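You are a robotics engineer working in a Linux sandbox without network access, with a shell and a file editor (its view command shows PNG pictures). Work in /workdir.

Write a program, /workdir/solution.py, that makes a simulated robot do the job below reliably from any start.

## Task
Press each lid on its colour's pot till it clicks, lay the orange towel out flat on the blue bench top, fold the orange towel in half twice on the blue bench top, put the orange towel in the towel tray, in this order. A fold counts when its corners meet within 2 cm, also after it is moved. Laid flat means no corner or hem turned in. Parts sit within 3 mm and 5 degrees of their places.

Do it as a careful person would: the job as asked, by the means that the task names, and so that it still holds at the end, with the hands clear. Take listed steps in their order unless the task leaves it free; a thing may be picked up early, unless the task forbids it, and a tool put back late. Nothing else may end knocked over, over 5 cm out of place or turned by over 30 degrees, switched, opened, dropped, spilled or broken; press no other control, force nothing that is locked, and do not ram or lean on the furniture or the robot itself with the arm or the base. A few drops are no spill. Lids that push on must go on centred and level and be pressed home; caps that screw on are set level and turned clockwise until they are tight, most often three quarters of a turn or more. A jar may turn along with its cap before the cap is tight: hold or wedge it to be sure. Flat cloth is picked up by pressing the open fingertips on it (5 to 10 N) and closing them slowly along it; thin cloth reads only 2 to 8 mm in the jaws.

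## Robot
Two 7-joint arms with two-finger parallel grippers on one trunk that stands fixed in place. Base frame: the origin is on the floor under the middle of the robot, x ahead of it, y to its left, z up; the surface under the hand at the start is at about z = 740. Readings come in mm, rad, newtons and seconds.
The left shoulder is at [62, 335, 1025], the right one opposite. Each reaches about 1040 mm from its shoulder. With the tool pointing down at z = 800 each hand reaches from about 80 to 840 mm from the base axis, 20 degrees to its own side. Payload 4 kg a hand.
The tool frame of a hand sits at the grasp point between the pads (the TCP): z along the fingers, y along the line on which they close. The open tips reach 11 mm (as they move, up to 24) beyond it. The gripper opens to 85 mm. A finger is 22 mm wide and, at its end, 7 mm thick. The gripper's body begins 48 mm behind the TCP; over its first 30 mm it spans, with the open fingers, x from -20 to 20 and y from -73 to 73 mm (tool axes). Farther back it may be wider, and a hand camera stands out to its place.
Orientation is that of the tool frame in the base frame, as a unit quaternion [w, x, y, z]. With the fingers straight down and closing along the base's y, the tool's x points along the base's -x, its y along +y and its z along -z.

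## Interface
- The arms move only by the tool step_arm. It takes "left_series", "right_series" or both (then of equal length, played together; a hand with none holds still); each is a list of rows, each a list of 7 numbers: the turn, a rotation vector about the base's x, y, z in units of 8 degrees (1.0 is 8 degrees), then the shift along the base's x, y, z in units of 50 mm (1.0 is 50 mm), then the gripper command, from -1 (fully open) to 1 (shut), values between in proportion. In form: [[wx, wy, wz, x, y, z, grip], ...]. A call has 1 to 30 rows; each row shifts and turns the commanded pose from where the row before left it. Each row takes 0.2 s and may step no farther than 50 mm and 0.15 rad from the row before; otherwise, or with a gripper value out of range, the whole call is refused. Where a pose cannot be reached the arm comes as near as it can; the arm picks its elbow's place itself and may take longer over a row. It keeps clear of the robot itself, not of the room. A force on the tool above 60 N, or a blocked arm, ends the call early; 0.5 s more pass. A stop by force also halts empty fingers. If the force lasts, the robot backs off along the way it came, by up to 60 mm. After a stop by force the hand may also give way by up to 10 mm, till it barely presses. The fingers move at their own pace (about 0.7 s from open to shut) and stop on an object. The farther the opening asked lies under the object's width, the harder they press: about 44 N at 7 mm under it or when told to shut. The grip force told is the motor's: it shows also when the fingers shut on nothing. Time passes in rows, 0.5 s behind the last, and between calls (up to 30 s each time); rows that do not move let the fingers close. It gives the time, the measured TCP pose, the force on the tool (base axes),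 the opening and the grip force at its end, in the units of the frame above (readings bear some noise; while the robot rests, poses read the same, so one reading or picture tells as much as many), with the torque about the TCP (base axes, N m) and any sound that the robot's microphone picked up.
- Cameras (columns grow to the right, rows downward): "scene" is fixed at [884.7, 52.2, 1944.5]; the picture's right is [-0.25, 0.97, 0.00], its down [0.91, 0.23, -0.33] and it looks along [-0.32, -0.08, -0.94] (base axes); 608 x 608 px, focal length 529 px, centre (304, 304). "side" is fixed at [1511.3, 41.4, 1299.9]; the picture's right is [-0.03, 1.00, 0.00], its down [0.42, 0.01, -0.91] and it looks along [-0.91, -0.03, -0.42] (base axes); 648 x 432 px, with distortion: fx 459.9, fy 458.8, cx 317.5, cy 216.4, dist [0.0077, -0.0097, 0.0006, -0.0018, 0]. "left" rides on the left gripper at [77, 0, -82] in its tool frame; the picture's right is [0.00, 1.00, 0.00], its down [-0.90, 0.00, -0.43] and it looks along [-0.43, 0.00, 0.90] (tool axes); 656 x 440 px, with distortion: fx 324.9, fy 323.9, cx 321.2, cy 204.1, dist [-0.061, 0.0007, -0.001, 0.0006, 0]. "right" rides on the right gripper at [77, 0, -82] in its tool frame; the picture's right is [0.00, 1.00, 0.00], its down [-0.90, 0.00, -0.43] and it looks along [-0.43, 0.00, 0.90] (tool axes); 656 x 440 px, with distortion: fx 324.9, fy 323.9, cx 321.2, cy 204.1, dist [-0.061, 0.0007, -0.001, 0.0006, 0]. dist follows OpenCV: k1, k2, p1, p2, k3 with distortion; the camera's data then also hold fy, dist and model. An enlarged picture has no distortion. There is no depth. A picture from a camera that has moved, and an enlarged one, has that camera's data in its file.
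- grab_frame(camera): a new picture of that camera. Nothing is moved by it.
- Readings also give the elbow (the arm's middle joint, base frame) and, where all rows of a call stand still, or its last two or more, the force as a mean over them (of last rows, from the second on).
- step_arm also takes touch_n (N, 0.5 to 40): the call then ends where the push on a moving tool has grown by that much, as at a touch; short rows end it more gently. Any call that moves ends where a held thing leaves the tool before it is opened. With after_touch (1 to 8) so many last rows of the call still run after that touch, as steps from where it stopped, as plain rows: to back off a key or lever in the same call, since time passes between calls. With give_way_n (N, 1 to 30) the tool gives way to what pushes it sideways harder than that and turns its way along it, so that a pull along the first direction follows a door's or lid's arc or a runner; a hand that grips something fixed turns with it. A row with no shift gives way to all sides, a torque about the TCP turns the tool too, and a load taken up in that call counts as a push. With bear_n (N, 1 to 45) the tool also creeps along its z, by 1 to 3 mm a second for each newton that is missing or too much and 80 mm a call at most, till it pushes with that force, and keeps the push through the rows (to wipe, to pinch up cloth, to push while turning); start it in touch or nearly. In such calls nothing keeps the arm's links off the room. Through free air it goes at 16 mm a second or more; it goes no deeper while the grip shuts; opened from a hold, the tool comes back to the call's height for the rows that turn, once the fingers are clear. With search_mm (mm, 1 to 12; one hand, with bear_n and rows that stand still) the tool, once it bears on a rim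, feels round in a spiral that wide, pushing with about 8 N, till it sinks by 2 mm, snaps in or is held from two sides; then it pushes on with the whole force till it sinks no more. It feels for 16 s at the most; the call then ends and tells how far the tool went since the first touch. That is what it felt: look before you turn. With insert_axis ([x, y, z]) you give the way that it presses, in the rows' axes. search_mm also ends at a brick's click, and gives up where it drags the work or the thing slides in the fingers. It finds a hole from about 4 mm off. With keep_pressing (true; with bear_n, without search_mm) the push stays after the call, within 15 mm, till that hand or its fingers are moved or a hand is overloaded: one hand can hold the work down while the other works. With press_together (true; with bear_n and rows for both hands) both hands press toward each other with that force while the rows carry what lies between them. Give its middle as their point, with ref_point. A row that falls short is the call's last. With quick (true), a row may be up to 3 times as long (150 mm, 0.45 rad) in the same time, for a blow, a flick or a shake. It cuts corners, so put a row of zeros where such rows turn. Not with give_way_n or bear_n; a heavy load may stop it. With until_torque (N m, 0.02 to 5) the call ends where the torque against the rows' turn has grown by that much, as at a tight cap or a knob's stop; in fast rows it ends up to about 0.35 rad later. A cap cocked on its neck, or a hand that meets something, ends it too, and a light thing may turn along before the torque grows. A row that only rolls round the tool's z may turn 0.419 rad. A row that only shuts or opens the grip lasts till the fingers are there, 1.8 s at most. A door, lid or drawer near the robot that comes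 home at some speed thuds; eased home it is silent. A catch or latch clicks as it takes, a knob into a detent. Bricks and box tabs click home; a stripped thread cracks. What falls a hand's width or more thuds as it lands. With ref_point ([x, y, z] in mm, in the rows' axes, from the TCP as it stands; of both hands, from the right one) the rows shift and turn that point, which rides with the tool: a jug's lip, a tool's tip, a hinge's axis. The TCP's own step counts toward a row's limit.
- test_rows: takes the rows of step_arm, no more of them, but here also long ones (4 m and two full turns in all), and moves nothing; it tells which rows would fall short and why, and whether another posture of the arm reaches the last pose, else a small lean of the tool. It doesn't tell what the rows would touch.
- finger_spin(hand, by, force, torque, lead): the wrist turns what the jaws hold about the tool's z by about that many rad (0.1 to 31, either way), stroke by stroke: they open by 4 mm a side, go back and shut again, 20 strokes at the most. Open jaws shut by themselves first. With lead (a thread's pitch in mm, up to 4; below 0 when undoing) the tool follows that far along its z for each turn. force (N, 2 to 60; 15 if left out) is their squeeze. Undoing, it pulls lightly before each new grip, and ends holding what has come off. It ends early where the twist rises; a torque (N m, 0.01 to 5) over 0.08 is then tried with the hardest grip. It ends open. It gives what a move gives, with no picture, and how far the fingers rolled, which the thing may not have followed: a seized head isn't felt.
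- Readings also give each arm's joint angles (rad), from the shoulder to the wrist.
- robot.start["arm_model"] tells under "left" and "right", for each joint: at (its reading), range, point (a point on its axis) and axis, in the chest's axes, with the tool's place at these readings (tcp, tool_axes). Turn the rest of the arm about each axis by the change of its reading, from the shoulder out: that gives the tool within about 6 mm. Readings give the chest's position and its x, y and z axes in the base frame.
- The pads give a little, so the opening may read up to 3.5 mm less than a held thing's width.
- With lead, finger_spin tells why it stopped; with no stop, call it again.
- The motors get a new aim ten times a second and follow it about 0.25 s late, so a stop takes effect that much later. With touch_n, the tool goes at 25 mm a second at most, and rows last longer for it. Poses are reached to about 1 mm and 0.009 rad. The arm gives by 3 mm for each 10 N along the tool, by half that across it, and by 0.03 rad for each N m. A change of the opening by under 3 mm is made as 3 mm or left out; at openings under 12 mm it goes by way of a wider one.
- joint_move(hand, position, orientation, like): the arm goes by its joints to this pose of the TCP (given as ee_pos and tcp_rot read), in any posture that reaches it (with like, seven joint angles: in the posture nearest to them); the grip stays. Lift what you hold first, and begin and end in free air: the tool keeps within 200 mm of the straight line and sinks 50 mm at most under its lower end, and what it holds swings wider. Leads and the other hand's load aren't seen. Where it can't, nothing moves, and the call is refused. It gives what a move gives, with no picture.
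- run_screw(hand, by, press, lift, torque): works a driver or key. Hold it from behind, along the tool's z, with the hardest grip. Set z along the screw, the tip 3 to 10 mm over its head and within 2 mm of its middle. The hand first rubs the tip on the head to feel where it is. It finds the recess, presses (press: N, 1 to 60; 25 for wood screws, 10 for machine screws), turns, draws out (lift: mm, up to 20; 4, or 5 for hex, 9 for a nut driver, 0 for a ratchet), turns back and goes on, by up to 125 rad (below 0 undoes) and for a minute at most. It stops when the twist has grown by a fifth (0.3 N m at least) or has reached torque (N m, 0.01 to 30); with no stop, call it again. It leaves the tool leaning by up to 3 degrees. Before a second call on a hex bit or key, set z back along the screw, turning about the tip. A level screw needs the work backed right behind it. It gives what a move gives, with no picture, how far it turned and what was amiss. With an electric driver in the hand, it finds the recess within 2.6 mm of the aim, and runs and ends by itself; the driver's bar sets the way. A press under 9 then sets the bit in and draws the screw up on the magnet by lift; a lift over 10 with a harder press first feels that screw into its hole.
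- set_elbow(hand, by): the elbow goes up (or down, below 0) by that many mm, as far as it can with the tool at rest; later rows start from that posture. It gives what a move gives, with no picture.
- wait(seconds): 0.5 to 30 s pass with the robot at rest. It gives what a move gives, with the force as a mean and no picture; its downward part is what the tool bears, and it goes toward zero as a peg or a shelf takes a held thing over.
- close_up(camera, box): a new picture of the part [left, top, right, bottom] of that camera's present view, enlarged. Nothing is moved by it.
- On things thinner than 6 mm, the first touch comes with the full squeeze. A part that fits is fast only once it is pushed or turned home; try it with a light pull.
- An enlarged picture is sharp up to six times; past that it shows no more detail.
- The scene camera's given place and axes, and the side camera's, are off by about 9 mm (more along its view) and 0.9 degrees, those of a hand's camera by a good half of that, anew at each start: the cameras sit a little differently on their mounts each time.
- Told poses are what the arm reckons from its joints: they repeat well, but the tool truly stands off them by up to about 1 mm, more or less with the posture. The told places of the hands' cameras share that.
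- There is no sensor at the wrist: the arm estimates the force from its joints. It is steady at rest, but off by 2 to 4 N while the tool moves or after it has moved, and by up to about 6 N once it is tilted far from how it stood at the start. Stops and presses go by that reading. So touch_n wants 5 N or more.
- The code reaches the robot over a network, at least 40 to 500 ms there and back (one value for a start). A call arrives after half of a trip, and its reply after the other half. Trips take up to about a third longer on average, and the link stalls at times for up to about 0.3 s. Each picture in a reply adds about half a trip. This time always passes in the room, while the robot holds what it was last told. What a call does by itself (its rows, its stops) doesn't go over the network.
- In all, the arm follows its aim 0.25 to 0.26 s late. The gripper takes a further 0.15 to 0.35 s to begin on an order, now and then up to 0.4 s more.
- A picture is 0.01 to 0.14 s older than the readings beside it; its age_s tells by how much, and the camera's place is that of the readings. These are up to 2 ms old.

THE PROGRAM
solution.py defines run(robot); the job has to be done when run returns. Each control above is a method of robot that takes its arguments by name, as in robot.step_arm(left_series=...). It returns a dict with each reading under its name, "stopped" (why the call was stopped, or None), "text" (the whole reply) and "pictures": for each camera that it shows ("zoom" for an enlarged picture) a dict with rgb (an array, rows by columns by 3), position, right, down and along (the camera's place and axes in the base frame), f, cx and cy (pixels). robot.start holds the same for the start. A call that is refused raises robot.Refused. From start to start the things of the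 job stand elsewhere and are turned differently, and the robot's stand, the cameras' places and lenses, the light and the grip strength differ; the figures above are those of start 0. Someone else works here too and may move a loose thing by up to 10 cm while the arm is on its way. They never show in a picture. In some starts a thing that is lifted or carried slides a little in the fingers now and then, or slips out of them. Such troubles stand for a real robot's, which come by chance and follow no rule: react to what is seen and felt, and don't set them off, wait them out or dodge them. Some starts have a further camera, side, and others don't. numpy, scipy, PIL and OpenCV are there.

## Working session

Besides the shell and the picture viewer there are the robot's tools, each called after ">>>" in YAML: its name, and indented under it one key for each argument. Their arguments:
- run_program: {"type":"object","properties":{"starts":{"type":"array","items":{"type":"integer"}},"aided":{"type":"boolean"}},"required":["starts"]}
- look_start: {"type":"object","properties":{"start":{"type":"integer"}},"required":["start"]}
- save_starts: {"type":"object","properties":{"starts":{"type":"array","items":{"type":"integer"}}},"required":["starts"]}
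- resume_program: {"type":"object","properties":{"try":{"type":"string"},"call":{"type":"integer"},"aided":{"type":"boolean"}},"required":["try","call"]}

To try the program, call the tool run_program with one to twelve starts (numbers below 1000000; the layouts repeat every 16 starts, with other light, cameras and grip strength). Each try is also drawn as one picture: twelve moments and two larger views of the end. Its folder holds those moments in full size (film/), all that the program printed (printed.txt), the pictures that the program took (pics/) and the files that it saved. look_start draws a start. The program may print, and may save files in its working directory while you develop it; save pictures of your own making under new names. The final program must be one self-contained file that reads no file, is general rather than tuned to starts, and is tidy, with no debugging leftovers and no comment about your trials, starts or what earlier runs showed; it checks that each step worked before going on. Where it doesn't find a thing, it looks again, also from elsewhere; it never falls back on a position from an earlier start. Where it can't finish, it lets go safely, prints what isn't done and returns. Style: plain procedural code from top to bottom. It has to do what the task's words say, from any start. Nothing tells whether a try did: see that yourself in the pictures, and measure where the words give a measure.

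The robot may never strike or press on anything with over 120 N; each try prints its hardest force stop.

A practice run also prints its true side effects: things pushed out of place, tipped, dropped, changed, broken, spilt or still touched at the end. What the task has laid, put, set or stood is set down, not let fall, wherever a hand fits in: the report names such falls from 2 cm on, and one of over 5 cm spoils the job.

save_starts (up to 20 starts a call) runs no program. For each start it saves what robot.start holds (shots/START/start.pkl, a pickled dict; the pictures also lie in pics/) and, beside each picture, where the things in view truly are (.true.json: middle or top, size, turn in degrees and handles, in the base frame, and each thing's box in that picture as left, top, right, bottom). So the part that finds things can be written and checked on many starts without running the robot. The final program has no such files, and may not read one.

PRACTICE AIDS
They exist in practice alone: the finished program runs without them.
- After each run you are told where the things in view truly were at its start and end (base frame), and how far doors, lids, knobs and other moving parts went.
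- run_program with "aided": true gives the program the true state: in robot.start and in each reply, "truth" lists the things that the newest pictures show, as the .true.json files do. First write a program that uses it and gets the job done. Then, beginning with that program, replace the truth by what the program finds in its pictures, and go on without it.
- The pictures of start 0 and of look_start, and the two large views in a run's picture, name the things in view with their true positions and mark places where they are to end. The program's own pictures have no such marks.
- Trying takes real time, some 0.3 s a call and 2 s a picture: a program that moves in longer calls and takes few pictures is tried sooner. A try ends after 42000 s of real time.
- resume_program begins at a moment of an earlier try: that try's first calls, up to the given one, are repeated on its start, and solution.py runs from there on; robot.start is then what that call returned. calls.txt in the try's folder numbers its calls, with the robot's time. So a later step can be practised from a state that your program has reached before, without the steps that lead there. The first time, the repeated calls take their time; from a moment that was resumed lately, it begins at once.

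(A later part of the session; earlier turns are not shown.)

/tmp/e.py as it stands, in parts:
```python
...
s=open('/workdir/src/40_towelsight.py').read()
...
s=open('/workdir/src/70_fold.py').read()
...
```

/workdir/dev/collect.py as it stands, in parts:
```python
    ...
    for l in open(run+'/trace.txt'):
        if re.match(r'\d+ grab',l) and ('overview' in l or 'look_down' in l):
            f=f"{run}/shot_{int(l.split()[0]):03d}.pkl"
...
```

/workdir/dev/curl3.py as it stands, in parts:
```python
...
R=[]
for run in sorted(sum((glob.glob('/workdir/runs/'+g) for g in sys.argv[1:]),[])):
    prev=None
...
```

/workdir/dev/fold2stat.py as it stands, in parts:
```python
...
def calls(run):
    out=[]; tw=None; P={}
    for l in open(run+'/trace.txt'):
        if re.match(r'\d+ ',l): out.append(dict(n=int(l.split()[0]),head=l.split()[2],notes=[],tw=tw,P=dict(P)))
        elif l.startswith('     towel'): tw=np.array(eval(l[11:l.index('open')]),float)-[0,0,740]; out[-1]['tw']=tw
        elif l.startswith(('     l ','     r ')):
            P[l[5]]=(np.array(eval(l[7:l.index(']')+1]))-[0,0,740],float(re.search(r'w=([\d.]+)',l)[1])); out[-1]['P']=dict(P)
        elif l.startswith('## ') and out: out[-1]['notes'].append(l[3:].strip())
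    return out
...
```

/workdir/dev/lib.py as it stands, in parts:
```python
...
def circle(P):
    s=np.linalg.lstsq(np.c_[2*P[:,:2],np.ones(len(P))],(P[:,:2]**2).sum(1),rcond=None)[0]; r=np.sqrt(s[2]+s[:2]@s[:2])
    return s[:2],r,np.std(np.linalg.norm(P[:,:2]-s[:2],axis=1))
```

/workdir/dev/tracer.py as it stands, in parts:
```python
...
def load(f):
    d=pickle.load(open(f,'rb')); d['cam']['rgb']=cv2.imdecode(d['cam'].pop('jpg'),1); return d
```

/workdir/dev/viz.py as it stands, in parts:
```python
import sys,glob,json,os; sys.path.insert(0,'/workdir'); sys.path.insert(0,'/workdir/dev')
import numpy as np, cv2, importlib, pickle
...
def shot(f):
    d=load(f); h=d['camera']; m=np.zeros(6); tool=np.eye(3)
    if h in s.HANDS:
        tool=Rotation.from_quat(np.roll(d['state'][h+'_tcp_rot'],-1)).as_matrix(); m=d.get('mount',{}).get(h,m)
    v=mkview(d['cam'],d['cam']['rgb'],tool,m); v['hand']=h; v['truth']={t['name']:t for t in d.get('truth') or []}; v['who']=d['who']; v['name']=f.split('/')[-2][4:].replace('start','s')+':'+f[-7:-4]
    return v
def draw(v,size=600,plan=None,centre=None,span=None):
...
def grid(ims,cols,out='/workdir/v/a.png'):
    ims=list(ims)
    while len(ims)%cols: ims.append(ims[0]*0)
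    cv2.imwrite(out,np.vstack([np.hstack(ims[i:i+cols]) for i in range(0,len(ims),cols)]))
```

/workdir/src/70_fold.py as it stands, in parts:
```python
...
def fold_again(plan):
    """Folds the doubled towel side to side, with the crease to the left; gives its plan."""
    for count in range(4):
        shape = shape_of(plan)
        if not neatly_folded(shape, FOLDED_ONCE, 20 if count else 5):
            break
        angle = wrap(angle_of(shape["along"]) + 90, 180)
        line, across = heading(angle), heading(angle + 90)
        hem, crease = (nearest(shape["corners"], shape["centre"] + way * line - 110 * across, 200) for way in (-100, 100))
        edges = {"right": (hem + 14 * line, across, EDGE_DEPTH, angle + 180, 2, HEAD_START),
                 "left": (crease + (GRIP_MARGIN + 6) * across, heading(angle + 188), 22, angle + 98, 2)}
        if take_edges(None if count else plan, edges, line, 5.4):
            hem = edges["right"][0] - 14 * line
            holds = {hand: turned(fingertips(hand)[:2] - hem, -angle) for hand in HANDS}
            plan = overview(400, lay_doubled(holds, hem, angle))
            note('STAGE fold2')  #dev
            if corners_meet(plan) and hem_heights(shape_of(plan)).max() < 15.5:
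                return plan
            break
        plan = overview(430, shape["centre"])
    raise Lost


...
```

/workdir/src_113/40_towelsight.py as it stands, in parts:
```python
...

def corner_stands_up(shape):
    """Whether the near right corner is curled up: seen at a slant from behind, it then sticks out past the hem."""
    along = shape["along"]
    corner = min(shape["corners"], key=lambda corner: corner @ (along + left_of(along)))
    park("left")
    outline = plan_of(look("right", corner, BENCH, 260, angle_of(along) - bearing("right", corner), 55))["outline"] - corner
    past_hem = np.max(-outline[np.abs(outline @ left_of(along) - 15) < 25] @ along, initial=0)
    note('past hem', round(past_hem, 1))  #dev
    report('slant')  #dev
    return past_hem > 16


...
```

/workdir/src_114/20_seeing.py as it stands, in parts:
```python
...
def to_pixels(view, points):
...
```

```bash
cd /workdir; cat > dev/slants.py <<'E'
import sys; sys.path.insert(0,'/workdir/dev')
from viz import *
import re
R=[]
for run in sorted(sum((glob.glob('/workdir/runs/'+g) for g in sys.argv[1:]),[])):
    for l in open(run+'/trace.txt'):
        if re.match(r'\d+ grab',l) and ('hem_heights' in l or 'corner_stands' in l): n=int(l.split()[0])
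        elif l.startswith('## hem heights'): h=np.array(l[l.index('[')+1:l.index(']')].split(),float)
        elif l.startswith('## REPORT slant'):
            o=np.array(eval(l[l.index('[['):])); m=max(np.linalg.norm(a-b) for a in o for b in o)
            if m<100: R.append((m,run,n,o,locals().get('h',np.zeros(1))))
ims=[]
for m,run,n,o,h in sorted(R,key=lambda r:r[0]):
    print(run[14:],n,round(m),'z',o[:,2].max(),'h',h.max())
    f=f'{run}/shot_{n:03d}.pkl'; v=shot(f); rgb=load(f)['cam']['rgb']; px=s.to_pixels(v,o+[0,0,740]); c=px.mean(0); k=3.2
    im=cv2.warpAffine(np.ascontiguousarray(rgb[...,::-1]),np.array([[k,0,150-k*c[0]],[0,k,100-k*c[1]]]),(300,200),flags=cv2.INTER_CUBIC)
    for p in px: cv2.circle(im,tuple(np.round((p-c)*k+[150,100]).astype(int)),2,(255,0,255),-1)
    cv2.putText(im,f'{run[-3:]} {m:.0f}',(4,192),0,.5,(0,255,255),2); ims.append(im)
grid(ims,5)
E
python3 dev/slants.py '114*' '116*'
```

```text
116_start181 283 8 z 4 h 9.0
116_start191 299 8 z 7 h 16.0
114_start178 546 9 z 7 h 12.0
114_start169 436 9 z 4 h 15.0
116_start184 298 11 z 5 h 10.0
114_start174 293 14 z 7 h 15.0
114_start174 528 15 z 10 h 16.0
116_start190 294 15 z 11 h 23.0
116_start183 308 15 z 3 h 16.0
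114_start172 325 16 z 5 h 10.0
114_start178 340 18 z 17 h 16.0
116_start185 283 18 z 3 h 11.0
114_start168 295 22 z 6 h 18.0
114_start179 314 23 z 12 h 6.0
114_start171 331 23 z 5 h 19.0
114_start170 317 24 z 4 h 23.0
114_start177 466 26 z 3 h 11.0
116_start187 290 28 z 4 h 13.0
114_start170 537 28 z 9 h 13.0
```

View /workdir/v/a.png

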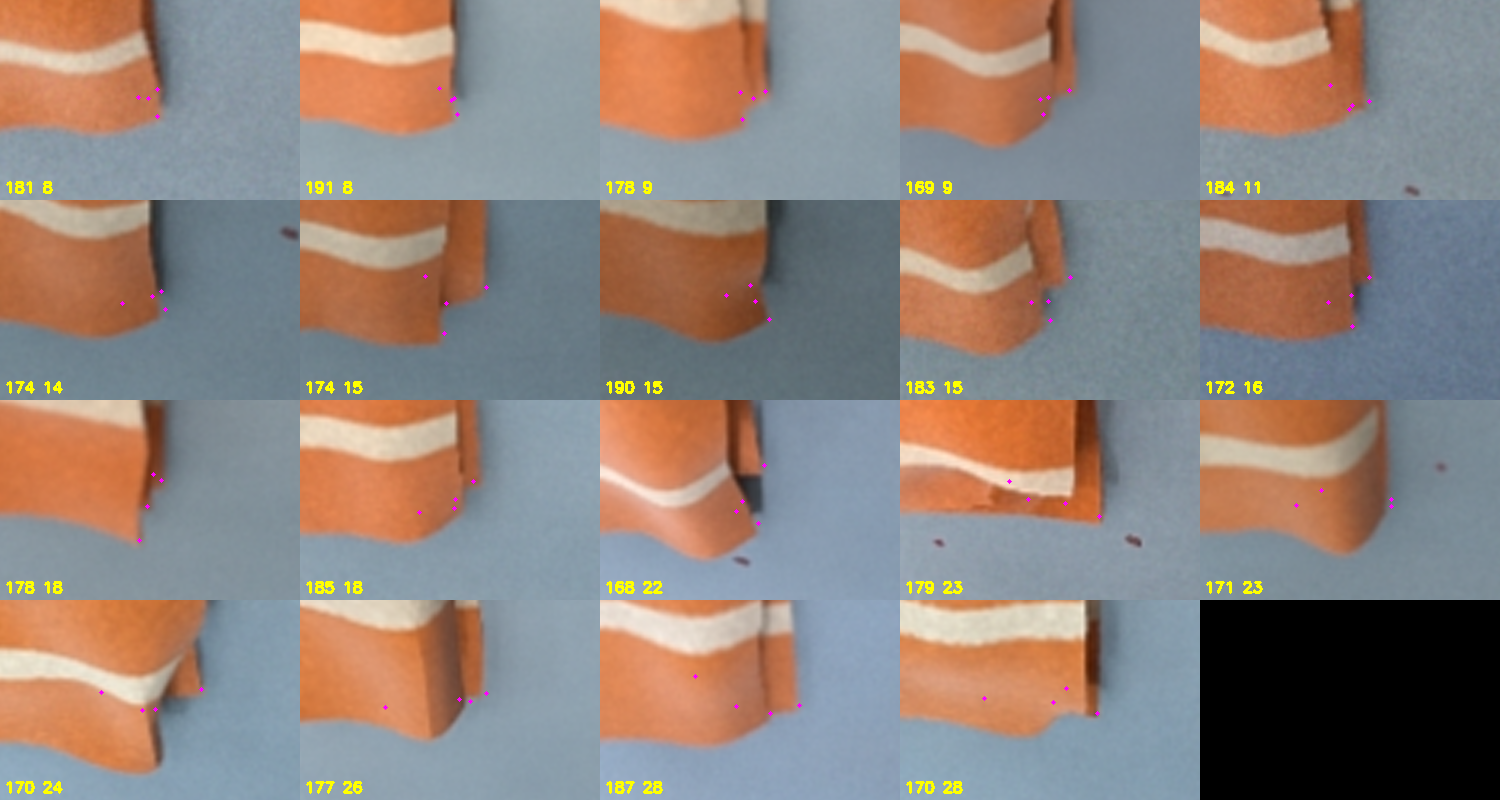

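```bash
cd /workdir; cat dev/flatstat.py; python3 dev/flatstat.py '11[2346]*' 2>&1 | cut -c1-220
```

```text
import sys,glob,numpy as np
sys.path.insert(0,'/workdir/dev')
from fold2stat import calls,f
for run in sorted(sum((glob.glob('/workdir/runs/'+g) for g in sys.argv[1:]),[])):
    try: C=calls(run)
    except Exception as e: continue
    hist=[]
    for i,c in enumerate(C):
        for n in c['notes']:
            if n.startswith('keeper'): hist.append('K')
            if n.startswith('ACTION') and '[[' in n: hist.append('h')
            if n.startswith('covered'): hist.append('L')
            if n.startswith('ACTION smooth'): hist.append('s')
            if n=='STAGE flat':
                o=c['tw']; near=np.argsort(o[:,0])[:2]; far=np.argsort(o[:,0])[2:]
                T,t=near[np.argsort(o[near,1])]; B,b=far[np.argsort(o[far,1])]
                d=lambda i,j:np.linalg.norm(o[i]-o[j])
                line=f"{run[-12:]}@{c['n']} {''.join(hist)[-8:]:>8} z T{o[T,2]:3.0f} t{o[t,2]:3.0f} B{o[B,2]:3.0f} b{o[b,2]:3.0f} hems {d(T,t):.0f} {d(B,b):.0f} sides {d(T,B):.0f} {d(t,b):.0f} diag {d(T,b)-d(t,B):3.0f}"
                for e in C[i+1:]:
                    if 'STAGE flat' in e['notes']: break
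                    o=e['tw']
                    if 'STAGE fold1' in e['notes']: line+=f" | B-T {f(o[B]-o[T])} b-t {f(o[b]-o[t])}"
                    if 'STAGE fold2' in e['notes']: line+=f" | MOST {max(np.linalg.norm(u-v) for u in o for v in o):.0f}"
                print(line); hist=[]
112_start138@241       KL z T  1 t  1 B  2 b  1 hems 291 288 sides 435 436 diag   3 | B-T (  2  -4  -1) b-t (  2   0  -1) | MOST 21
112_start139@278     KKhL z T  1 t  1 B  1 b  1 hems 294 288 sides 435 434 diag  -2 | B-T (  4  -4   0) b-t (  2  -4  -1) | MOST 22
112_start140@251       KL z T  1 t  2 B 13 b  1 hems 295 285 sides 431 434 diag   6 | B-T (  2  -2  -1) b-t (  2  -3  -3) | MOST 18
112_start141@265     KKLs z T  1 t  1 B  8 b 22 hems 296 286 sides 435 425 diag  -2 | B-T (  2   1  -3) b-t (  3   0  -1) | MOST 30
112_start143@220       KL z T  2 t  1 B 12 b  2 hems 296 289 sides 434 435 diag   1 | B-T (  3   1  -4) b-t (  3  -2  -1) | MOST 38
112_start144@237       KL z T  1 t  1 B  6 b  1 hems 293 289 sides 436 434 diag   6 | B-T (  6  -1  -2) b-t (  2  -2  -1) | MOST 12
112_start144@371       KL z T  2 t  1 B 11 b  1 hems 295 290 sides 435 437 diag   4 | B-T (  2  -2  -3) b-t (  3   1  -2)
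112_start146@246       hL z T  6 t  2 B  1 b  1 hems 295 290 sides 433 435 diag   5 | B-T (  4   4  -7) b-t (  1   2  -2) | MOST 136
112_start146@420      KLs z T 24 t  5 B  1 b  1 hems 275 294 sides 407 428 diag  -0
112_start150@282      KKL z T  5 t  1 B 12 b  1 hems 295 274 sides 430 437 diag  -8 | B-T (  3 -19  -7) b-t (-19 -26   2)
112_start151@248       KL z T  9 t  1 B  9 b  2 hems 293 290 sides 432 436 diag  -6 | B-T ( -3  -5  -9) b-t (  2  -2  -2) | MOST 22
112_start152@232       KL z T  1 t  1 B 10 b  1 hems 298 278 sides 436 436 diag   0 | B-T (  5   3  -1) b-t (  8  -2  -1) | MOST 23
112_start153@281     KKLs z T  1 t  1 B 21 b  1 hems 296 273 sides 427 436 diag  24 | B-T (  2  10   0) b-t ( 10  10   0) | MOST 35
112_start155@285    KKLhL z T  1 t  1 B  2 b  1 hems 294 291 sides 436 437 diag  -8 | B-T (  2  -5  -1) b-t (  4  -5  -1) | MOST 30
113_start156@241       KL z T  1 t  2 B 15 b  3 hems 294 287 sides 432 433 diag   9 | B-T (  9  -2  -2) b-t (  1  -2  -3) | MOST 19
113_start157@287     KKhL z T  1 t  5 B  1 b  1 hems 290 284 sides 429 436 diag  16
113_start158@231       KL z T  1 t  5 B  1 b  1 hems 295 293 sides 436 433 diag  -1 | B-T (  5  -1  -2) b-t (  7  -1  -5) | MOST 19
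113_start159@276       KL z T  3 t  1 B 17 b  1 hems 295 290 sides 426 436 diag  13 | B-T (  6  -1  -4) b-t (  4  -3  -1) | MOST 8
113_start160@222       KL z T  1 t  1 B 10 b 18 hems 292 280 sides 433 422 diag  -9 | B-T (  5  -6  -3) b-t (  3  -3  -1) | MOST 20
113_start161@244       KL z T  1 t  1 B  9 b  2 hems 296 286 sides 436 433 diag   1 | B-T (  2   1  -2) b-t (  3  -1  -1) | MOST 119
113_start162@228       hL z T  7 t  2 B  1 b  1 hems 295 291 sides 433 436 diag   3 | B-T (  2   5  -8) b-t (  1   3  -2) | MOST 134
113_start163@253       KL z T  1 t  1 B 15 b  4 hems 288 288 sides 427 432 diag   4 | B-T (  2  -4   0) b-t (  5   3   0) | MOST 75
113_start164@329     KKKL z T  1 t  9 B  9 b  5 hems 291 285 sides 433 425 diag  10
113_start165@232       KL z T  1 t  1 B 11 b  3 hems 296 288 sides 433 432 diag   5 | B-T (  6   2  -2) b-t (  4   0  -2) | MOST 32
113_start166@274      KKL z T  1 t  7 B  1 b  1 hems 295 289 sides 436 434 diag  -1 | B-T (  4  -1  -3) b-t (  5  -2  -4) | MOST 14
113_start167@242       KL z T  1 t  1 B 11 b  2 hems 296 290 sides 435 432 diag   4 | B-T (  3   2  -2) b-t (  4  -1  -1) | MOST 9
114_start168@236       KL z T  1 t  1 B 15 b  2 hems 296 287 sides 433 433 diag   8 | B-T (  7   0  -2) b-t (  5  -2  -2) | MOST 22
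114_start169@226       KL z T  1 t  1 B  1 b  3 hems 290 287 sides 435 434 diag  -3 | B-T (  1  -5  -1) b-t (  3  -1  -2) | MOST 10
114_start169@362       KL z T  1 t  2 B  7 b  3 hems 295 289 sides 435 435 diag   2 | B-T (  4  -1  -1) b-t (  0  -3  -3) | MOST 9
114_start170@257       KL z T  1 t  1 B  6 b  3 hems 290 284 sides 434 434 diag   3 | B-T (  2  -1  -1) b-t (  4   1  -2) | MOST 24
114_start170@463      KKL z T  1 t  3 B 17 b 10 hems 293 277 sides 427 429 diag  -4 | B-T (  4  -8  -1) b-t (  6  -4  -7) | MOST 28
114_start171@272      KKL z T  3 t  1 B  1 b  1 hems 296 283 sides 435 437 diag   7 | B-T (  5   9  -1) b-t (  6   2   0) | MOST 23
114_start171@519 KLshLshL z T  1 t  1 B  1 b  1 hems 294 286 sides 432 432 diag   8 | B-T (  5   7  -3) b-t (  4   5   0) | MOST 75
114_start172@224       KL z T  1 t  2 B 15 b  5 hems 294 289 sides 430 430 diag   4 | B-T (  9  -6   0) b-t (  3  -5  -4) | MOST 16
114_start172@427       KL z T  5 t  1 B 10 b  2 hems 295 281 sides 434 435 diag   3 | B-T (  7  -3  -6) b-t (  3  -7  -1) | MOST 30
114_start173@441 KLKLKLhL z T  1 t  1 B 10 b  1 hems 293 286 sides 432 433 diag  -3 | B-T (  3 -19  -1) b-t (-17 -18   8) | MOST 19
114_start174@235       KL z T  2 t  4 B  1 b  2 hems 294 291 sides 435 434 diag  -2 | B-T (  5  -3  -1) b-t (  5  -2  -4) | MOST 14
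114_start174@452   KLshLs z T  5 t 21 B  8 b  1 hems 289 293 sides 436 422 diag   9 | B-T (  5  -2  -7) b-t ( -6   6 -17) | MOST 15
114_start176@224       KL z T  4 t  1 B  6 b  1 hems 296 289 sides 434 435 diag   2 | B-T (  3   0  -7) b-t (  2  -3  -1) | MOST 21
114_start176@368      KhL z T  1 t  1 B 11 b  3 hems 293 282 sides 429 436 diag   1 | B-T (-33  27   1) b-t (  1  29  -2)
114_start176@541   hKLshL z T  2 t 23 B  1 b  1 hems 288 290 sides 437 422 diag  20
114_start177@223       KL z T  4 t  1 B  8 b  2 hems 296 291 sides 433 428 diag  -1 | B-T (  2   1  -4) b-t (  3   1  -1) | MOST 43
114_start177@374     KhLs z T  1 t  1 B  5 b  7 hems 295 290 sides 431 433 diag  -2 | B-T (  3   4   0) b-t (  3   3  -1) | MOST 26
114_start178@281  hLshLhL z T  1 t  2 B  1 b  1 hems 297 292 sides 434 437 diag   2 | B-T (  3  -1  -2) b-t (  0  -3  -2) | MOST 18
114_start178@472       KL z T  2 t  2 B 11 b  1 hems 295 282 sides 428 433 diag   7 | B-T (  4   1  -3) b-t ( -1  -2  -1) | MOST 9
114_start179@255      KLs z T  1 t  4 B 14 b 10 hems 292 291 sides 430 433 diag   7 | B-T (  5   1   0) b-t (  6   4  -2) | MOST 23
114_start179@533  KKhLshL z T 11 t  1 B  1 b  2 hems 282 289 sides 421 433 diag -21 | B-T ( -7 -17 -11) b-t (  6  -5  -3) | MOST 31
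116_start180@336   KKhLKL z T  1 t  4 B  9 b  4 hems 294 276 sides 432 432 diag   2 | B-T (  5   6  -4) b-t (  8  -2  -3)
116_start181@226       KL z T  2 t  1 B 14 b  4 hems 296 283 sides 432 436 diag   3 | B-T (  5   1  -2) b-t (  5  -1  -1) | MOST 8
116_start182@318   KKLshL z T  1 t 10 B  1 b  3 hems 288 289 sides 430 434 diag   0 | B-T ( 14   1   2) b-t (  2   5 -14) | MOST 78
116_start183@251       KL z T  1 t  3 B 10 b  1 hems 295 284 sides 436 431 diag   1 | B-T (  3   1  -1) b-t (  6   0  -3) | MOST 15
116_start183@393      KhL z T  1 t  1 B  7 b  1 hems 295 284 sides 434 435 diag  -2 | B-T (  2   0  -2) b-t (  0  -1  -2)
116_start184@239       KL z T  1 t  2 B  3 b  3 hems 297 286 sides 438 434 diag   2 | B-T (  4   3  -1) b-t (  7   0  -2) | MOST 11
116_start185@225       KL z T  1 t  1 B  2 b  3 hems 292 286 sides 435 437 diag  -2 | B-T (  2  -3  -1) b-t (  3   1  -2) | MOST 18
116_start186@325 KhLhLhLs z T  1 t 12 B 17 b  9 hems 284 282 sides 422 429 diag  19 | B-T (  2  -3  -6) b-t ( -5   6 -14)
116_start187@232      KhL z T  1 t  5 B 18 b  2 hems 294 284 sides 429 436 diag   3 | B-T ( 18  14   0) b-t (  3  -2  -5) | MOST 28
116_start190@236       KL z T  2 t  6 B  1 b  1 hems 294 289 sides 436 435 diag  -2 | B-T (  4  -2  -1) b-t (  3  -3  -6) | MOST 15
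116_start191@222       KL z T  3 t  4 B 14 b  3 hems 296 291 sides 428 434 diag   6 | B-T (  4  -6  -6) b-t ( -4  -6  -5) | MOST 8
```

```bash
cd /workdir; cat > dev/dragstat.py <<'E'
import sys,glob,numpy as np
sys.path.insert(0,'/workdir/dev')
from fold2stat import calls,f
for run in sorted(sum((glob.glob('/workdir/runs/'+g) for g in sys.argv[1:]),[])):
    C=calls(run); top=None
    for i,c in enumerate(C):
        if any(n=='STAGE flat' for n in c['notes']): top=set(np.argsort(c['tw'][:,0])[:2])
        if any(n=='STAGE fold1' for n in c['notes']):
            o=c['tw']; R=set(np.argsort(o[:,1])[:2]); T=(R&top).pop(); B=(R-top).pop(); t=(top-R).pop(); b=({0,1,2,3}-R-top).pop()
            o0=None
            for d in C[i+1:]:
                N=' '.join(d['notes'])
                if 'LOST' in N: break
                if 'REPORT down' in N: o0=d['tw']; p0=d['P']['r']
                if 'REPORT shut' in N:
                    o=d['tw']; p=d['P']['r'][0]
                    print(run[-3:],c['n'],'moved t',f(o[t]-o0[t]),'b',f(o[b]-o0[b]),'T',f(o[T]-o0[T]),'B',f(o[B]-o0[B]),'| in grip T',f(o[T]-p),'B',f(o[B]-p),'w',d['P']['r'][1]); break
E
python3 dev/dragstat.py '114*' '116*'
```

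```text
168 257 moved t ( 11  -6   0) b ( 10  -6   0) T (  6  38   4) B (  5  37  -1) | in grip T (-10   1 -19) B ( -4   1 -26) w 4.1
169 248 moved t (  3  -1   0) b (  2  -1   0) T (  1  28   5) B (  2  35   0) | in grip T (-12  -1 -18) B (-10  -0 -24) w 7.1
169 384 moved t (  1  -1   0) b (  1  -1   0) T (  1  31   7) B (  2  33   3) | in grip T (-13  -1 -16) B ( -9  -1 -21) w 7.6
170 279 moved t (  1  -3   0) b (  1  -3   0) T (  5  35   6) B (  4  36   0) | in grip T ( -9  -0 -18) B ( -8  -0 -25) w 6.0
170 484 moved t (  2  -3   1) b (  3  -2   0) T (  5  28  13) B (  4  37   0) | in grip T (-10  -3 -12) B ( -7  -2 -25) w 8.4
171 293 moved t (  5  -3   0) b (  6  -3   0) T (  2  39   5) B (  9  31   9) | in grip T (-12   1 -19) B (  0   1 -16) w 3.7
171 540 moved t (  5  -1   0) b (  5  -2   0) T (  3  33   3) B (  5  30   0) | in grip T ( -9  -3 -11) B ( -1  -1 -18) w 8.1
172 245 moved t (  7  -3  -1) b (  7  -3   0) T (  5  30   6) B (  4  35   0) | in grip T (-13  -1 -19) B ( -5  -1 -25) w 7.9
172 448 moved t ( 11  -3   0) b ( 10  -2   0) T (  5  28  11) B (  3  33   3) | in grip T ( -9  -5  -6) B ( -5  -2 -22) w 11.2
173 463 moved t ( 14  -3   0) b ( 13  -2   0) T (  5  19  17) B (  3  40   0) | in grip T (-11   0  -8) B (-10   2 -25) w 3.0
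174 256 moved t (  2  -3   0) b (  1  -3   0) T (  5  35   4) B (  3  38  -2) | in grip T ( -8  -0 -17) B ( -4  -0 -24) w 6.0
174 473 moved t (  0  -2   0) b (  0  -2   1) T (  3  37   3) B (  4  40   1) | in grip T ( -9  -2 -12) B ( -4   0 -23) w 7.2
176 245 moved t (  1  -6   0) b (  1  -4   0) T (  3  37  -2) B (  3  38   2) | in grip T (-10  -0 -19) B ( -6   1 -23) w 6.0
177 245 moved t (  5  -3   0) b (  6  -1   0) T (  4  38   3) B (  4  37   0) | in grip T (-12   1 -18) B (-10   2 -25) w 4.8
177 396 moved t ( -3  -8   0) b ( -1  -1   0) T (  2  38   0) B (  5  31   0) | in grip T (-13   2 -24) B ( -7  -2 -25) w 2.4
178 303 moved t ( -1  -2   0) b ( -1  -2   0) T (  5  34  20) B ( 14  36  12) | in grip T ( -8   0   4) B (  4   1  -6) w 3.0
178 493 moved t (  0  -1   1) b (  0  -1   1) T (  1  35   1) B (  1  35   1) | in grip T (-10  -1 -19) B ( -6  -1 -24) w 8.0
179 276 moved t (  2  -6   0) b (  2  -6   0) T ( 10  36  13) B (  5  35   1) | in grip T ( -4   1 -11) B ( -4   1 -23) w 2.9
179 554 moved t ( -2  -4   0) b ( -2  -4   0) T (  4  22   4) B (  2  38   0) | in grip T (  2   2  -6) B ( -9   0 -23) w 4.9
180 357 moved t (  1  -1   1) b (  1   0   0) T (  4  41  11) B (  4  38   7) | in grip T (-10  -3 -11) B ( -5   0 -18) w 8.1
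181 247 moved t (  2  -1   1) b (  2   0   0) T (  4  41   3) B (  3  41   0) | in grip T (-13   0 -20) B ( -8   1 -25) w 4.8
182 339 moved t (  2  -1   0) b (  3  -1   0) T ( 10  41  13) B ( -5  41  -3) | in grip T ( -4  -1   2) B ( -4   1 -14) w 2.8
183 272 moved t (  2   0   0) b (  2   1   0) T (  4  44   7) B (  2  43   1) | in grip T (-14  -1 -17) B (-12   0 -25) w 6.0
184 261 moved t (  7   1   0) b (  7   0   0) T (  3  44   3) B (  2  42   0) | in grip T (-10   1 -20) B ( -7   1 -25) w 4.0
185 246 moved t ( 10   0   0) b ( 10  -1   0) T (  4  40   4) B (  4  42   0) | in grip T ( -9  -0 -20) B ( -8  -0 -25) w 6.8
186 346 moved t ( 14  -3   0) b ( 13  -2   0) T (  7  36  20) B ( 12  41   0) | in grip T (-10   0   1) B ( -3   2 -25) w 4.0
187 253 moved t (  3   0   0) b (  3   0   0) T (  3  42   5) B ( -8  29   0) | in grip T (-12   0 -20) B ( -4   0 -25) w 6.0
190 257 moved t (  2  -2   1) b (  2  -1   0) T (  5  40   3) B (  2  43  -3) | in grip T (-11  -2 -18) B (-10  -2 -24) w 8.1
191 244 moved t (  2   0   0) b (  1  -1   0) T (  6  35   8) B (  3  42   0) | in grip T ( -8  -2 -10) B ( -8  -0 -24) w 8.5
```

```bash
cd /workdir; grep -n "^39[0-5] " -A4 runs/116_start180/trace.txt | cut -c1-330; grep -l "meet the other arm" runs/11[2-6]*/trace.txt; grep -h "meet the other arm" -B3 runs/11[2-6]*/trace.txt | grep "^[0-9]" | cut -c1-100
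```

```text
1025:390 step snap<holds_all_layers left_=1 t=765.8 real=2480
1026-     l [555.2, -127.4, 795.4] F=[-1.7, 0.9, 0.5] w=2.4 g=28.8 q=[-2.3, -1.3, -2.3, 0.6, -0.9, 1.5, 1.0]
1027:391 grab view_from<snap<holds_all_layers<take_edges camer=left
1028-## layers left 2.4 0.0
1029:392 step carry<lay_doubled left_=13 right=13 t=770.0 real=2507
1030-     l [548.8, -141.5, 1048.3] F=[-4.1, -0.5, 0.3] w=2.4 g=28.4 q=[-2.3, -0.9, -2.5, 0.5, -0.5, 1.6, 0.9]
1031-     r [365.6, -123.3, 1049.0] F=[1.5, -0.3, -1.6] w=3.3 g=28.4 q=[0.6, 0.0, -0.2, 1.9, 0.3, 1.1, -0.9]
1032-     towel [[361, -125, 1025], [388, -131, 767], [401, -127, 751], [360, -125, 1024]] open=0.1 top=1048.0
1033-## REPORT hanging hems 259 276 sides 1 21 diag 277 259 top 1048.0 open 0.1 [[361, -125, 285], [388, -131, 27], [401, -127, 11], [360, -125, 284]]
1034:393 grab side_view<report<lay_doubled<fold_again camer=side
1035:394 step carry<lay_doubled left_=18 right=18 t=773.9 real=2530
1036-     l [552.9, -51.6, 1008.9] F=[-2.2, -0.4, 1.8] w=2.4 g=29.0 q=[-2.4, -0.8, -2.8, 0.8, -0.2, 1.5, 0.9]
1037-     r [366.4, -41.8, 1012.1] F=[1.4, -1.4, 0.1] w=3.3 g=28.4 q=[0.7, 0.2, -0.2, 1.7, 0.3, 1.1, -1.1]
1038-     !! right hand out of reach, approached as far as the arm can: row 8 (row 8: the arm would meet the other arm; short by 13.0 mm and 0.017 rad)
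1039-     towel [[360, -43, 989], [399, -76, 741], [419, -96, 741], [359, -43, 988]] open=0.11 top=1010.0
--
1041:395 step put_down<see_to_towel left_=14 right=14 t=777.3 real=2549
1042-     l [599.0, 88.2, 1094.8] F=[-2.6, -1.2, -2.2] w=2.4 g=29.0 q=[-2.6, -0.8, -2.4, 0.7, -0.6, 1.8, -0.3]
1043-     r [599.0, -97.5, 1095.1] F=[-2.8, 0.7, -2.0] w=3.3 g=29.0 q=[0.2, 0.7, -0.5, 0.7, 0.2, 1.7, 1.1]
1044-     towel [[599, -106, 1073], [603, -64, 809], [610, -54, 791], [599, -106, 1071]] open=0.1 top=1091.0
1045-396 step set_opening<let_go right=1 t=778.8 real=2556
runs/116_start180/trace.txt
runs/116_start184/trace.txt
394 step carry<lay_doubled left_=18 right=18 t=773.9 real=2530
34 grab view_from<snap<look<calibrate camer=left
35 step cross<travel left_=19 t=64.8 real=63
```

```bash
cd /workdir; python3 dev/story.py '114*' 2>&1 | grep -v "shape\|taut\|raise_elbow\|pinch\|peaks" | grep "==\|STAGE\|LOST\|ACTION\|keeper" | awk '{ if ($1=="==") {printf "\n%s: ", $2} else printf "%s %s %s %s | ", $2,$3,$4,($3=="keeper"?$5" "$6:"") }' | sed 's/ACTION/A/g; s/STAGE //g; s/keeper/K/g' | cut -c1-900
```

```text
114_start168: t247 A 0  | t284 K right True 2.4 | t374 A draw  | t404 flat  | t452 fold1  | t506 fold2  | t514 LOST ['see_to_towel',  | t536 A 0  | t576 K right False 4.1 | t633 A 0  | t692 A 0  | t754 A 0  | t822 A 0  | t880 A 0  | t942 A 0  | t1002 A 0  | t1068 A 0  | 
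114_start169: t212 A 0  | t256 K right True 2.1 | t351 A draw  | t384 flat  | t435 fold1  | t487 fold2  | t487 LOST ['see_to_towel',  | t504 A 0  | t548 K right True 2.3 | t642 A draw  | t675 flat  | t727 fold1  | t819 fold2  | t866 tray  | 
114_start170: t252 A 0  | t292 K right True 2.1 | t393 A draw  | t426 flat  | t476 fold1  | t530 fold2  | t538 LOST ['see_to_towel',  | t552 A 0  | t617 A 0  | t652 K left False 9.9 | t707 A 0  | t743 K left True 2.4 | t842 A draw  | t876 flat  | t936 fold1  | t1030 fold2  | t1080 tray  | 
114_start171: t210 A 0  | t254 K right False 4.1 | t317 A 0  | t361 K right True 2.2 | t452 A draw  | t483 flat  | t532 fold1  | t587 fold2  | t597 LOST ['see_to_towel',  | t611 A 0  | t653 K right True 2.2 | t717 A 0  | t752 K right True 2.2 | t839 A draw  | t862 A smooth  | t864 A 0  | t908 A draw  | t931 A smooth  | t933 A 1  | t984 A draw  | t1017 flat  | t1065 fold1  | t1118 fold2  | t1118 LOST ['see_to_towel',  | 
114_start172: t267 A 0  | t312 K right True 2.3 | t414 A draw  | t449 flat  | t504 fold1  | t645 fold2  | t702 tray  | t702 LOST ['see_to_towel',  | t720 A 0  | t767 K right False 2.3 | t867 A draw  | t905 flat  | t959 fold1  | t1101 fold2  | t1101 LOST ['see_to_towel',  | 
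114_start173: t235 A 0  | t281 K left False 3.0 | t379 A 0  | t430 K left False 2.3 | t523 LOST ['lay_from_hem',  | t557 A 0  | t592 K left False 2.3 | t684 A 0  | t731 K left True 2.3 | t826 A draw  | t851 A 0  | t902 A draw  | t934 flat  | t985 fold1  | t1050 fold2  | t1050 LOST ['see_to_towel',  | t1064 A 0  | 
114_start174: t234 A 0  | t286 K right True 2.4 | t369 A draw  | t402 flat  | t451 fold1  | t505 fold2  | t558 LOST ['put_in_tray',  | t577 A 0  | t613 K right True 2.4 | t711 A draw  | t737 A smooth  | t780 A 0  | t836 A draw  | t862 A smooth  | t892 flat  | t941 fold1  | t1047 fold2  | t1056 LOST ['see_to_towel',  | 
114_start175: 
114_start176: t235 A 0  | t283 K right True 2.4 | t378 A draw  | t412 flat  | t461 fold1  | t518 fold2  | t518 LOST ['see_to_towel',  | t533 A 0  | t574 K right True 2.4 | t644 A 0  | t702 A draw  | t736 flat  | t805 fold1  | t805 LOST ['see_to_towel',  | t824 A 0  | t894 A 0  | t931 K left False 2.4 | t1027 A draw  | t1052 A smooth  | t1067 A 0  | t1120 A draw  | t1154 flat  | 
114_start177: t266 A 0  | t312 K right True 2.4 | t418 A draw  | t454 flat  | t512 fold1  | t573 fold2  | t573 LOST ['see_to_towel',  | t590 A 0  | t632 K right True 1.9 | t704 A 0  | t770 A draw  | t796 A smooth  | t834 flat  | t889 fold1  | t1026 fold2  | t1093 LOST ['put_in_tray',  | 
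114_start178: t221 A 0  | t273 A draw  | t297 A smooth  | t329 A 1  | t378 A draw  | t410 A 2  | t462 A draw  | t495 flat  | t547 fold1  | t596 fold2  | t604 LOST ['see_to_towel',  | t618 A 0  | t687 A 0  | t746 A 0  | t789 K right True 2.3 | t872 A draw  | t905 flat  | t951 fold1  | t1043 fold2  | t1091 tray  | 
114_start179: t252 A 0  | t294 K right True 2.3 | t384 A draw  | t409 A smooth  | t444 flat  | t496 fold1  | t552 fold2  | t606 tray  | t606 LOST ['see_to_towel',  | t624 A 0  | t664 K right False 2.9 | t720 A 0  | t790 A 0  | t825 K right True 2.9 | t887 A 0  | t938 A draw  | t964 A smooth  | t1000 A 1  | t1052 A draw  | t1088 flat  | t1138 fold1  | t1190 fold2  | t1190 LOST ['see_to_towel',  | 
```

```bash
cd /workdir; python3 dev/story.py '114_start168' 2>&1 | sed -n '/t514 LOST/,$p' | cut -c1-160; grep -n "## trailing" -B6 runs/114_start168/trace.txt | grep "towel\|trailing\|grab" | cut -c1-220 | tail -32
```

```text
295 t514 LOST ['see_to_towel', 'fold_again']
   305 overview hems 13 8 sides 9 22 diag 11 19 top 778.0 open 0.24  [5, 3, 1, 6]
      shape [494 -89] 11 [196.4 139.5] [4.3 7.1] [1.8 4.1 1 3.5] 4.2
305 t536 ACTION 0 []
   314 t562 pinch r c0@16 flaw 0.5 w 4.1 lean 0 tw -175
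319 t576 keeper right False 4.1 [2.0]
   328 t599 pinch l c2@143 flaw 2.0 w 2.4 lean 0 tw 90
   taut True 309 
   337 raise_elbow<lay_as_triangle<take_hem_by_ right hand out of reach, approached as far as the arm can: row 1
   340 peaks [('1.5', '0.34', '13'), ('1.5', '-0.56', '81'), ('1.9', '1.0', '227')]
   347 overview hems 255 257 sides 11 49 diag 265 246 top 774.0 open 0.31  [7, 1, 2, 1]
      shape [580 -156] -79 [302.4 174.9] [ 7.2 137.5] [0.8 46.8 2 40.6] 5.5
347 t633 ACTION 0 []
   355 t654 pinch r c3@17 flaw 1.3 w 4.1 lean 0 tw -19
   369 overview hems 91 134 sides 29 24 diag 114 112 top 794.0 open 0.23  [1, 1, 9, 1]
369 t692 ACTION 0 []
   378 t712 pinch l c1@52 flaw 0.5 w 4.4 lean 0 tw -169
   393 overview hems 135 79 sides 48 39 diag 108 96 top 786.0 open 0.19  [26, 1, 1, 23]
393 t754 ACTION 0 []
   402 t782 pinch l c0@100 flaw 0.9 w 4.1 lean 1 tw -170
   420 overview hems 94 53 sides 113 29 diag 84 68 top 799.0 open 0.16  [26, 1, 3, 44]
      shape [414 -181] 4 [143.4 149.6] [31.8 26.7] [6.3 30.6 9.7 32] 6.9
420 t822 ACTION 0 []
   428 t840 pinch r c0@27 flaw 0.8 w 3.1 lean 0 tw 16
   443 overview hems 55 123 sides 106 29 diag 84 109 top 815.0 open 0.15  [8, 1, 1, 75]
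443 t880 ACTION 0 []
   452 t901 pinch l c2@2 flaw 1.2 w 3.1 lean 0 tw 178
   467 overview hems 39 122 sides 49 82 diag 119 62 top 794.0 open 0.16  [8, 5, 28, 33]
467 t942 ACTION 0 []
   468 cross<travel right hand out of reach, approached as far as the arm can: row 10 (row 10: joint 4 at its end (1 is at the shoulder); short by 
   469 raise_elbow<travel<look<take_corner left hand out of reach, approached as far as the arm can: row 1
   470 raise_elbow<travel<look<take_corner right hand out of reach, approached as far as the arm can: row 1
   471 cross<travel right hand out of reach, approached as far as the arm can: row 1 (row 1: joint 4 at its end (1 is at the shoulder); short by 15
472 t949 USED joint_move it found no way there; nothing moved
   480 t966 pinch r c3@68 flaw 1.8 w 3.1 lean 0 tw -90
   494 overview hems 80 149 sides 68 15 diag 83 148 top 791.0 open 0.19  [6, 7, 13, 1]
494 t1002 ACTION 0 []
   502 t1021 pinch r c2@38 flaw 1.0 w 4.1 lean 0 tw -7
   520 overview hems 146 178 sides 137 22 diag 168 164 top 799.0 open 0.18  [9, 43, 48, 14]
520 t1068 ACTION 0 []
   530 t1096 pinch r c3@28 flaw 1.5 w 4.1 lean 0 tw 174
   544 overview hems 188 192 sides 82 181 diag 110 225 top 799.0 open 0.24  [1, 11, 1, 11]
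816-     towel [[429, -385, 885], [399, -321, 741], [397, -304, 741], [427, -386, 885]] open=0.2 top=906.0
819-319 grab view_from<snap<look<trail_out camer=left
820:## trailing [(array([ 483., -155.]), array([0.1 , 0.21, 0.24, 2.  , 0.  , 0.  ]))]
928-     towel [[428, -387, 876], [368, -337, 741], [378, -313, 741], [423, -384, 875]] open=0.19 top=916.0
933-360 grab view_from<snap<look<trail_out camer=left
934:## trailing []
987-     towel [[402, 106, 741], [414, -102, 741], [397, -85, 742], [439, 82, 741]] open=0.2 top=904.0
992-383 grab view_from<snap<look<trail_out camer=right
993:## trailing []
1049-     towel [[426, 135, 774], [453, -89, 741], [428, -95, 741], [483, 84, 776]] open=0.16 top=911.0
1052-407 grab view_from<snap<look<trail_out camer=right
1053:## trailing []
1118-     towel [[417, -380, 868], [369, -362, 744], [382, -370, 751], [434, -303, 923]] open=0.09 top=923.0
1121-     towel [[417, -380, 868], [369, -361, 744], [382, -370, 751], [434, -303, 922]] open=0.09 top=922.0
1122-434 grab view_from<snap<look<trail_out camer=left
1123:## trailing []
1181-     towel [[429, 143, 827], [397, 129, 785], [413, 117, 855], [450, 108, 830]] open=0.1 top=917.0
1184-     towel [[429, 143, 826], [397, 128, 785], [413, 117, 855], [450, 107, 830]] open=0.1 top=917.0
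1185-457 grab view_from<snap<look<trail_out camer=right
1186:## trailing []
1263-     towel [[488, -329, 783], [511, -341, 746], [435, -351, 743], [476, -344, 838]] open=0.1 top=914.0
1266-     towel [[488, -329, 783], [511, -341, 745], [435, -351, 743], [476, -344, 838]] open=0.1 top=914.0
1267-485 grab view_from<snap<look<trail_out camer=left
1268:## trailing []
1325-     towel [[486, -306, 750], [461, -388, 903], [451, -399, 884], [490, -306, 760]] open=0.15 top=919.0
1328-     towel [[486, -306, 750], [461, -388, 903], [451, -398, 884], [491, -306, 760]] open=0.15 top=919.0
1329-507 grab view_from<snap<look<trail_out camer=left
1330:## trailing []
1398-     towel [[385, -383, 795], [443, -183, 756], [422, -394, 751], [422, -340, 926]] open=0.13 top=926.0
1401-     towel [[385, -383, 795], [443, -183, 756], [422, -394, 751], [422, -341, 926]] open=0.13 top=926.0
1402-535 grab view_from<snap<look<trail_out camer=left
1403:## trailing []
```

```bash
cd /workdir; cat > dev/trailv.py <<'E'
import sys; sys.path.insert(0,'/workdir/dev')
from viz import *
import re
ims=[]
for item in sys.argv[1:]:
    run,n0=item.split(':'); run=glob.glob('/workdir/runs/'+run)[0]; prev=None
    for l in open(run+'/trace.txt'):
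        if re.match(r'\d+ grab',l):
            n=int(l.split()[0])
            if 'look_down' in l: prev=n
            if 'trail_out' in l and n>int(n0):
                for k in (prev,n): ims.append(draw(shot(f'{run}/shot_{k:03d}.pkl'),300,span=520))
grid(ims[:24],6)
E
python3 dev/trailv.py 114_start168:300 116_start190:300 116_start191:300
```

```text
(no output)
```

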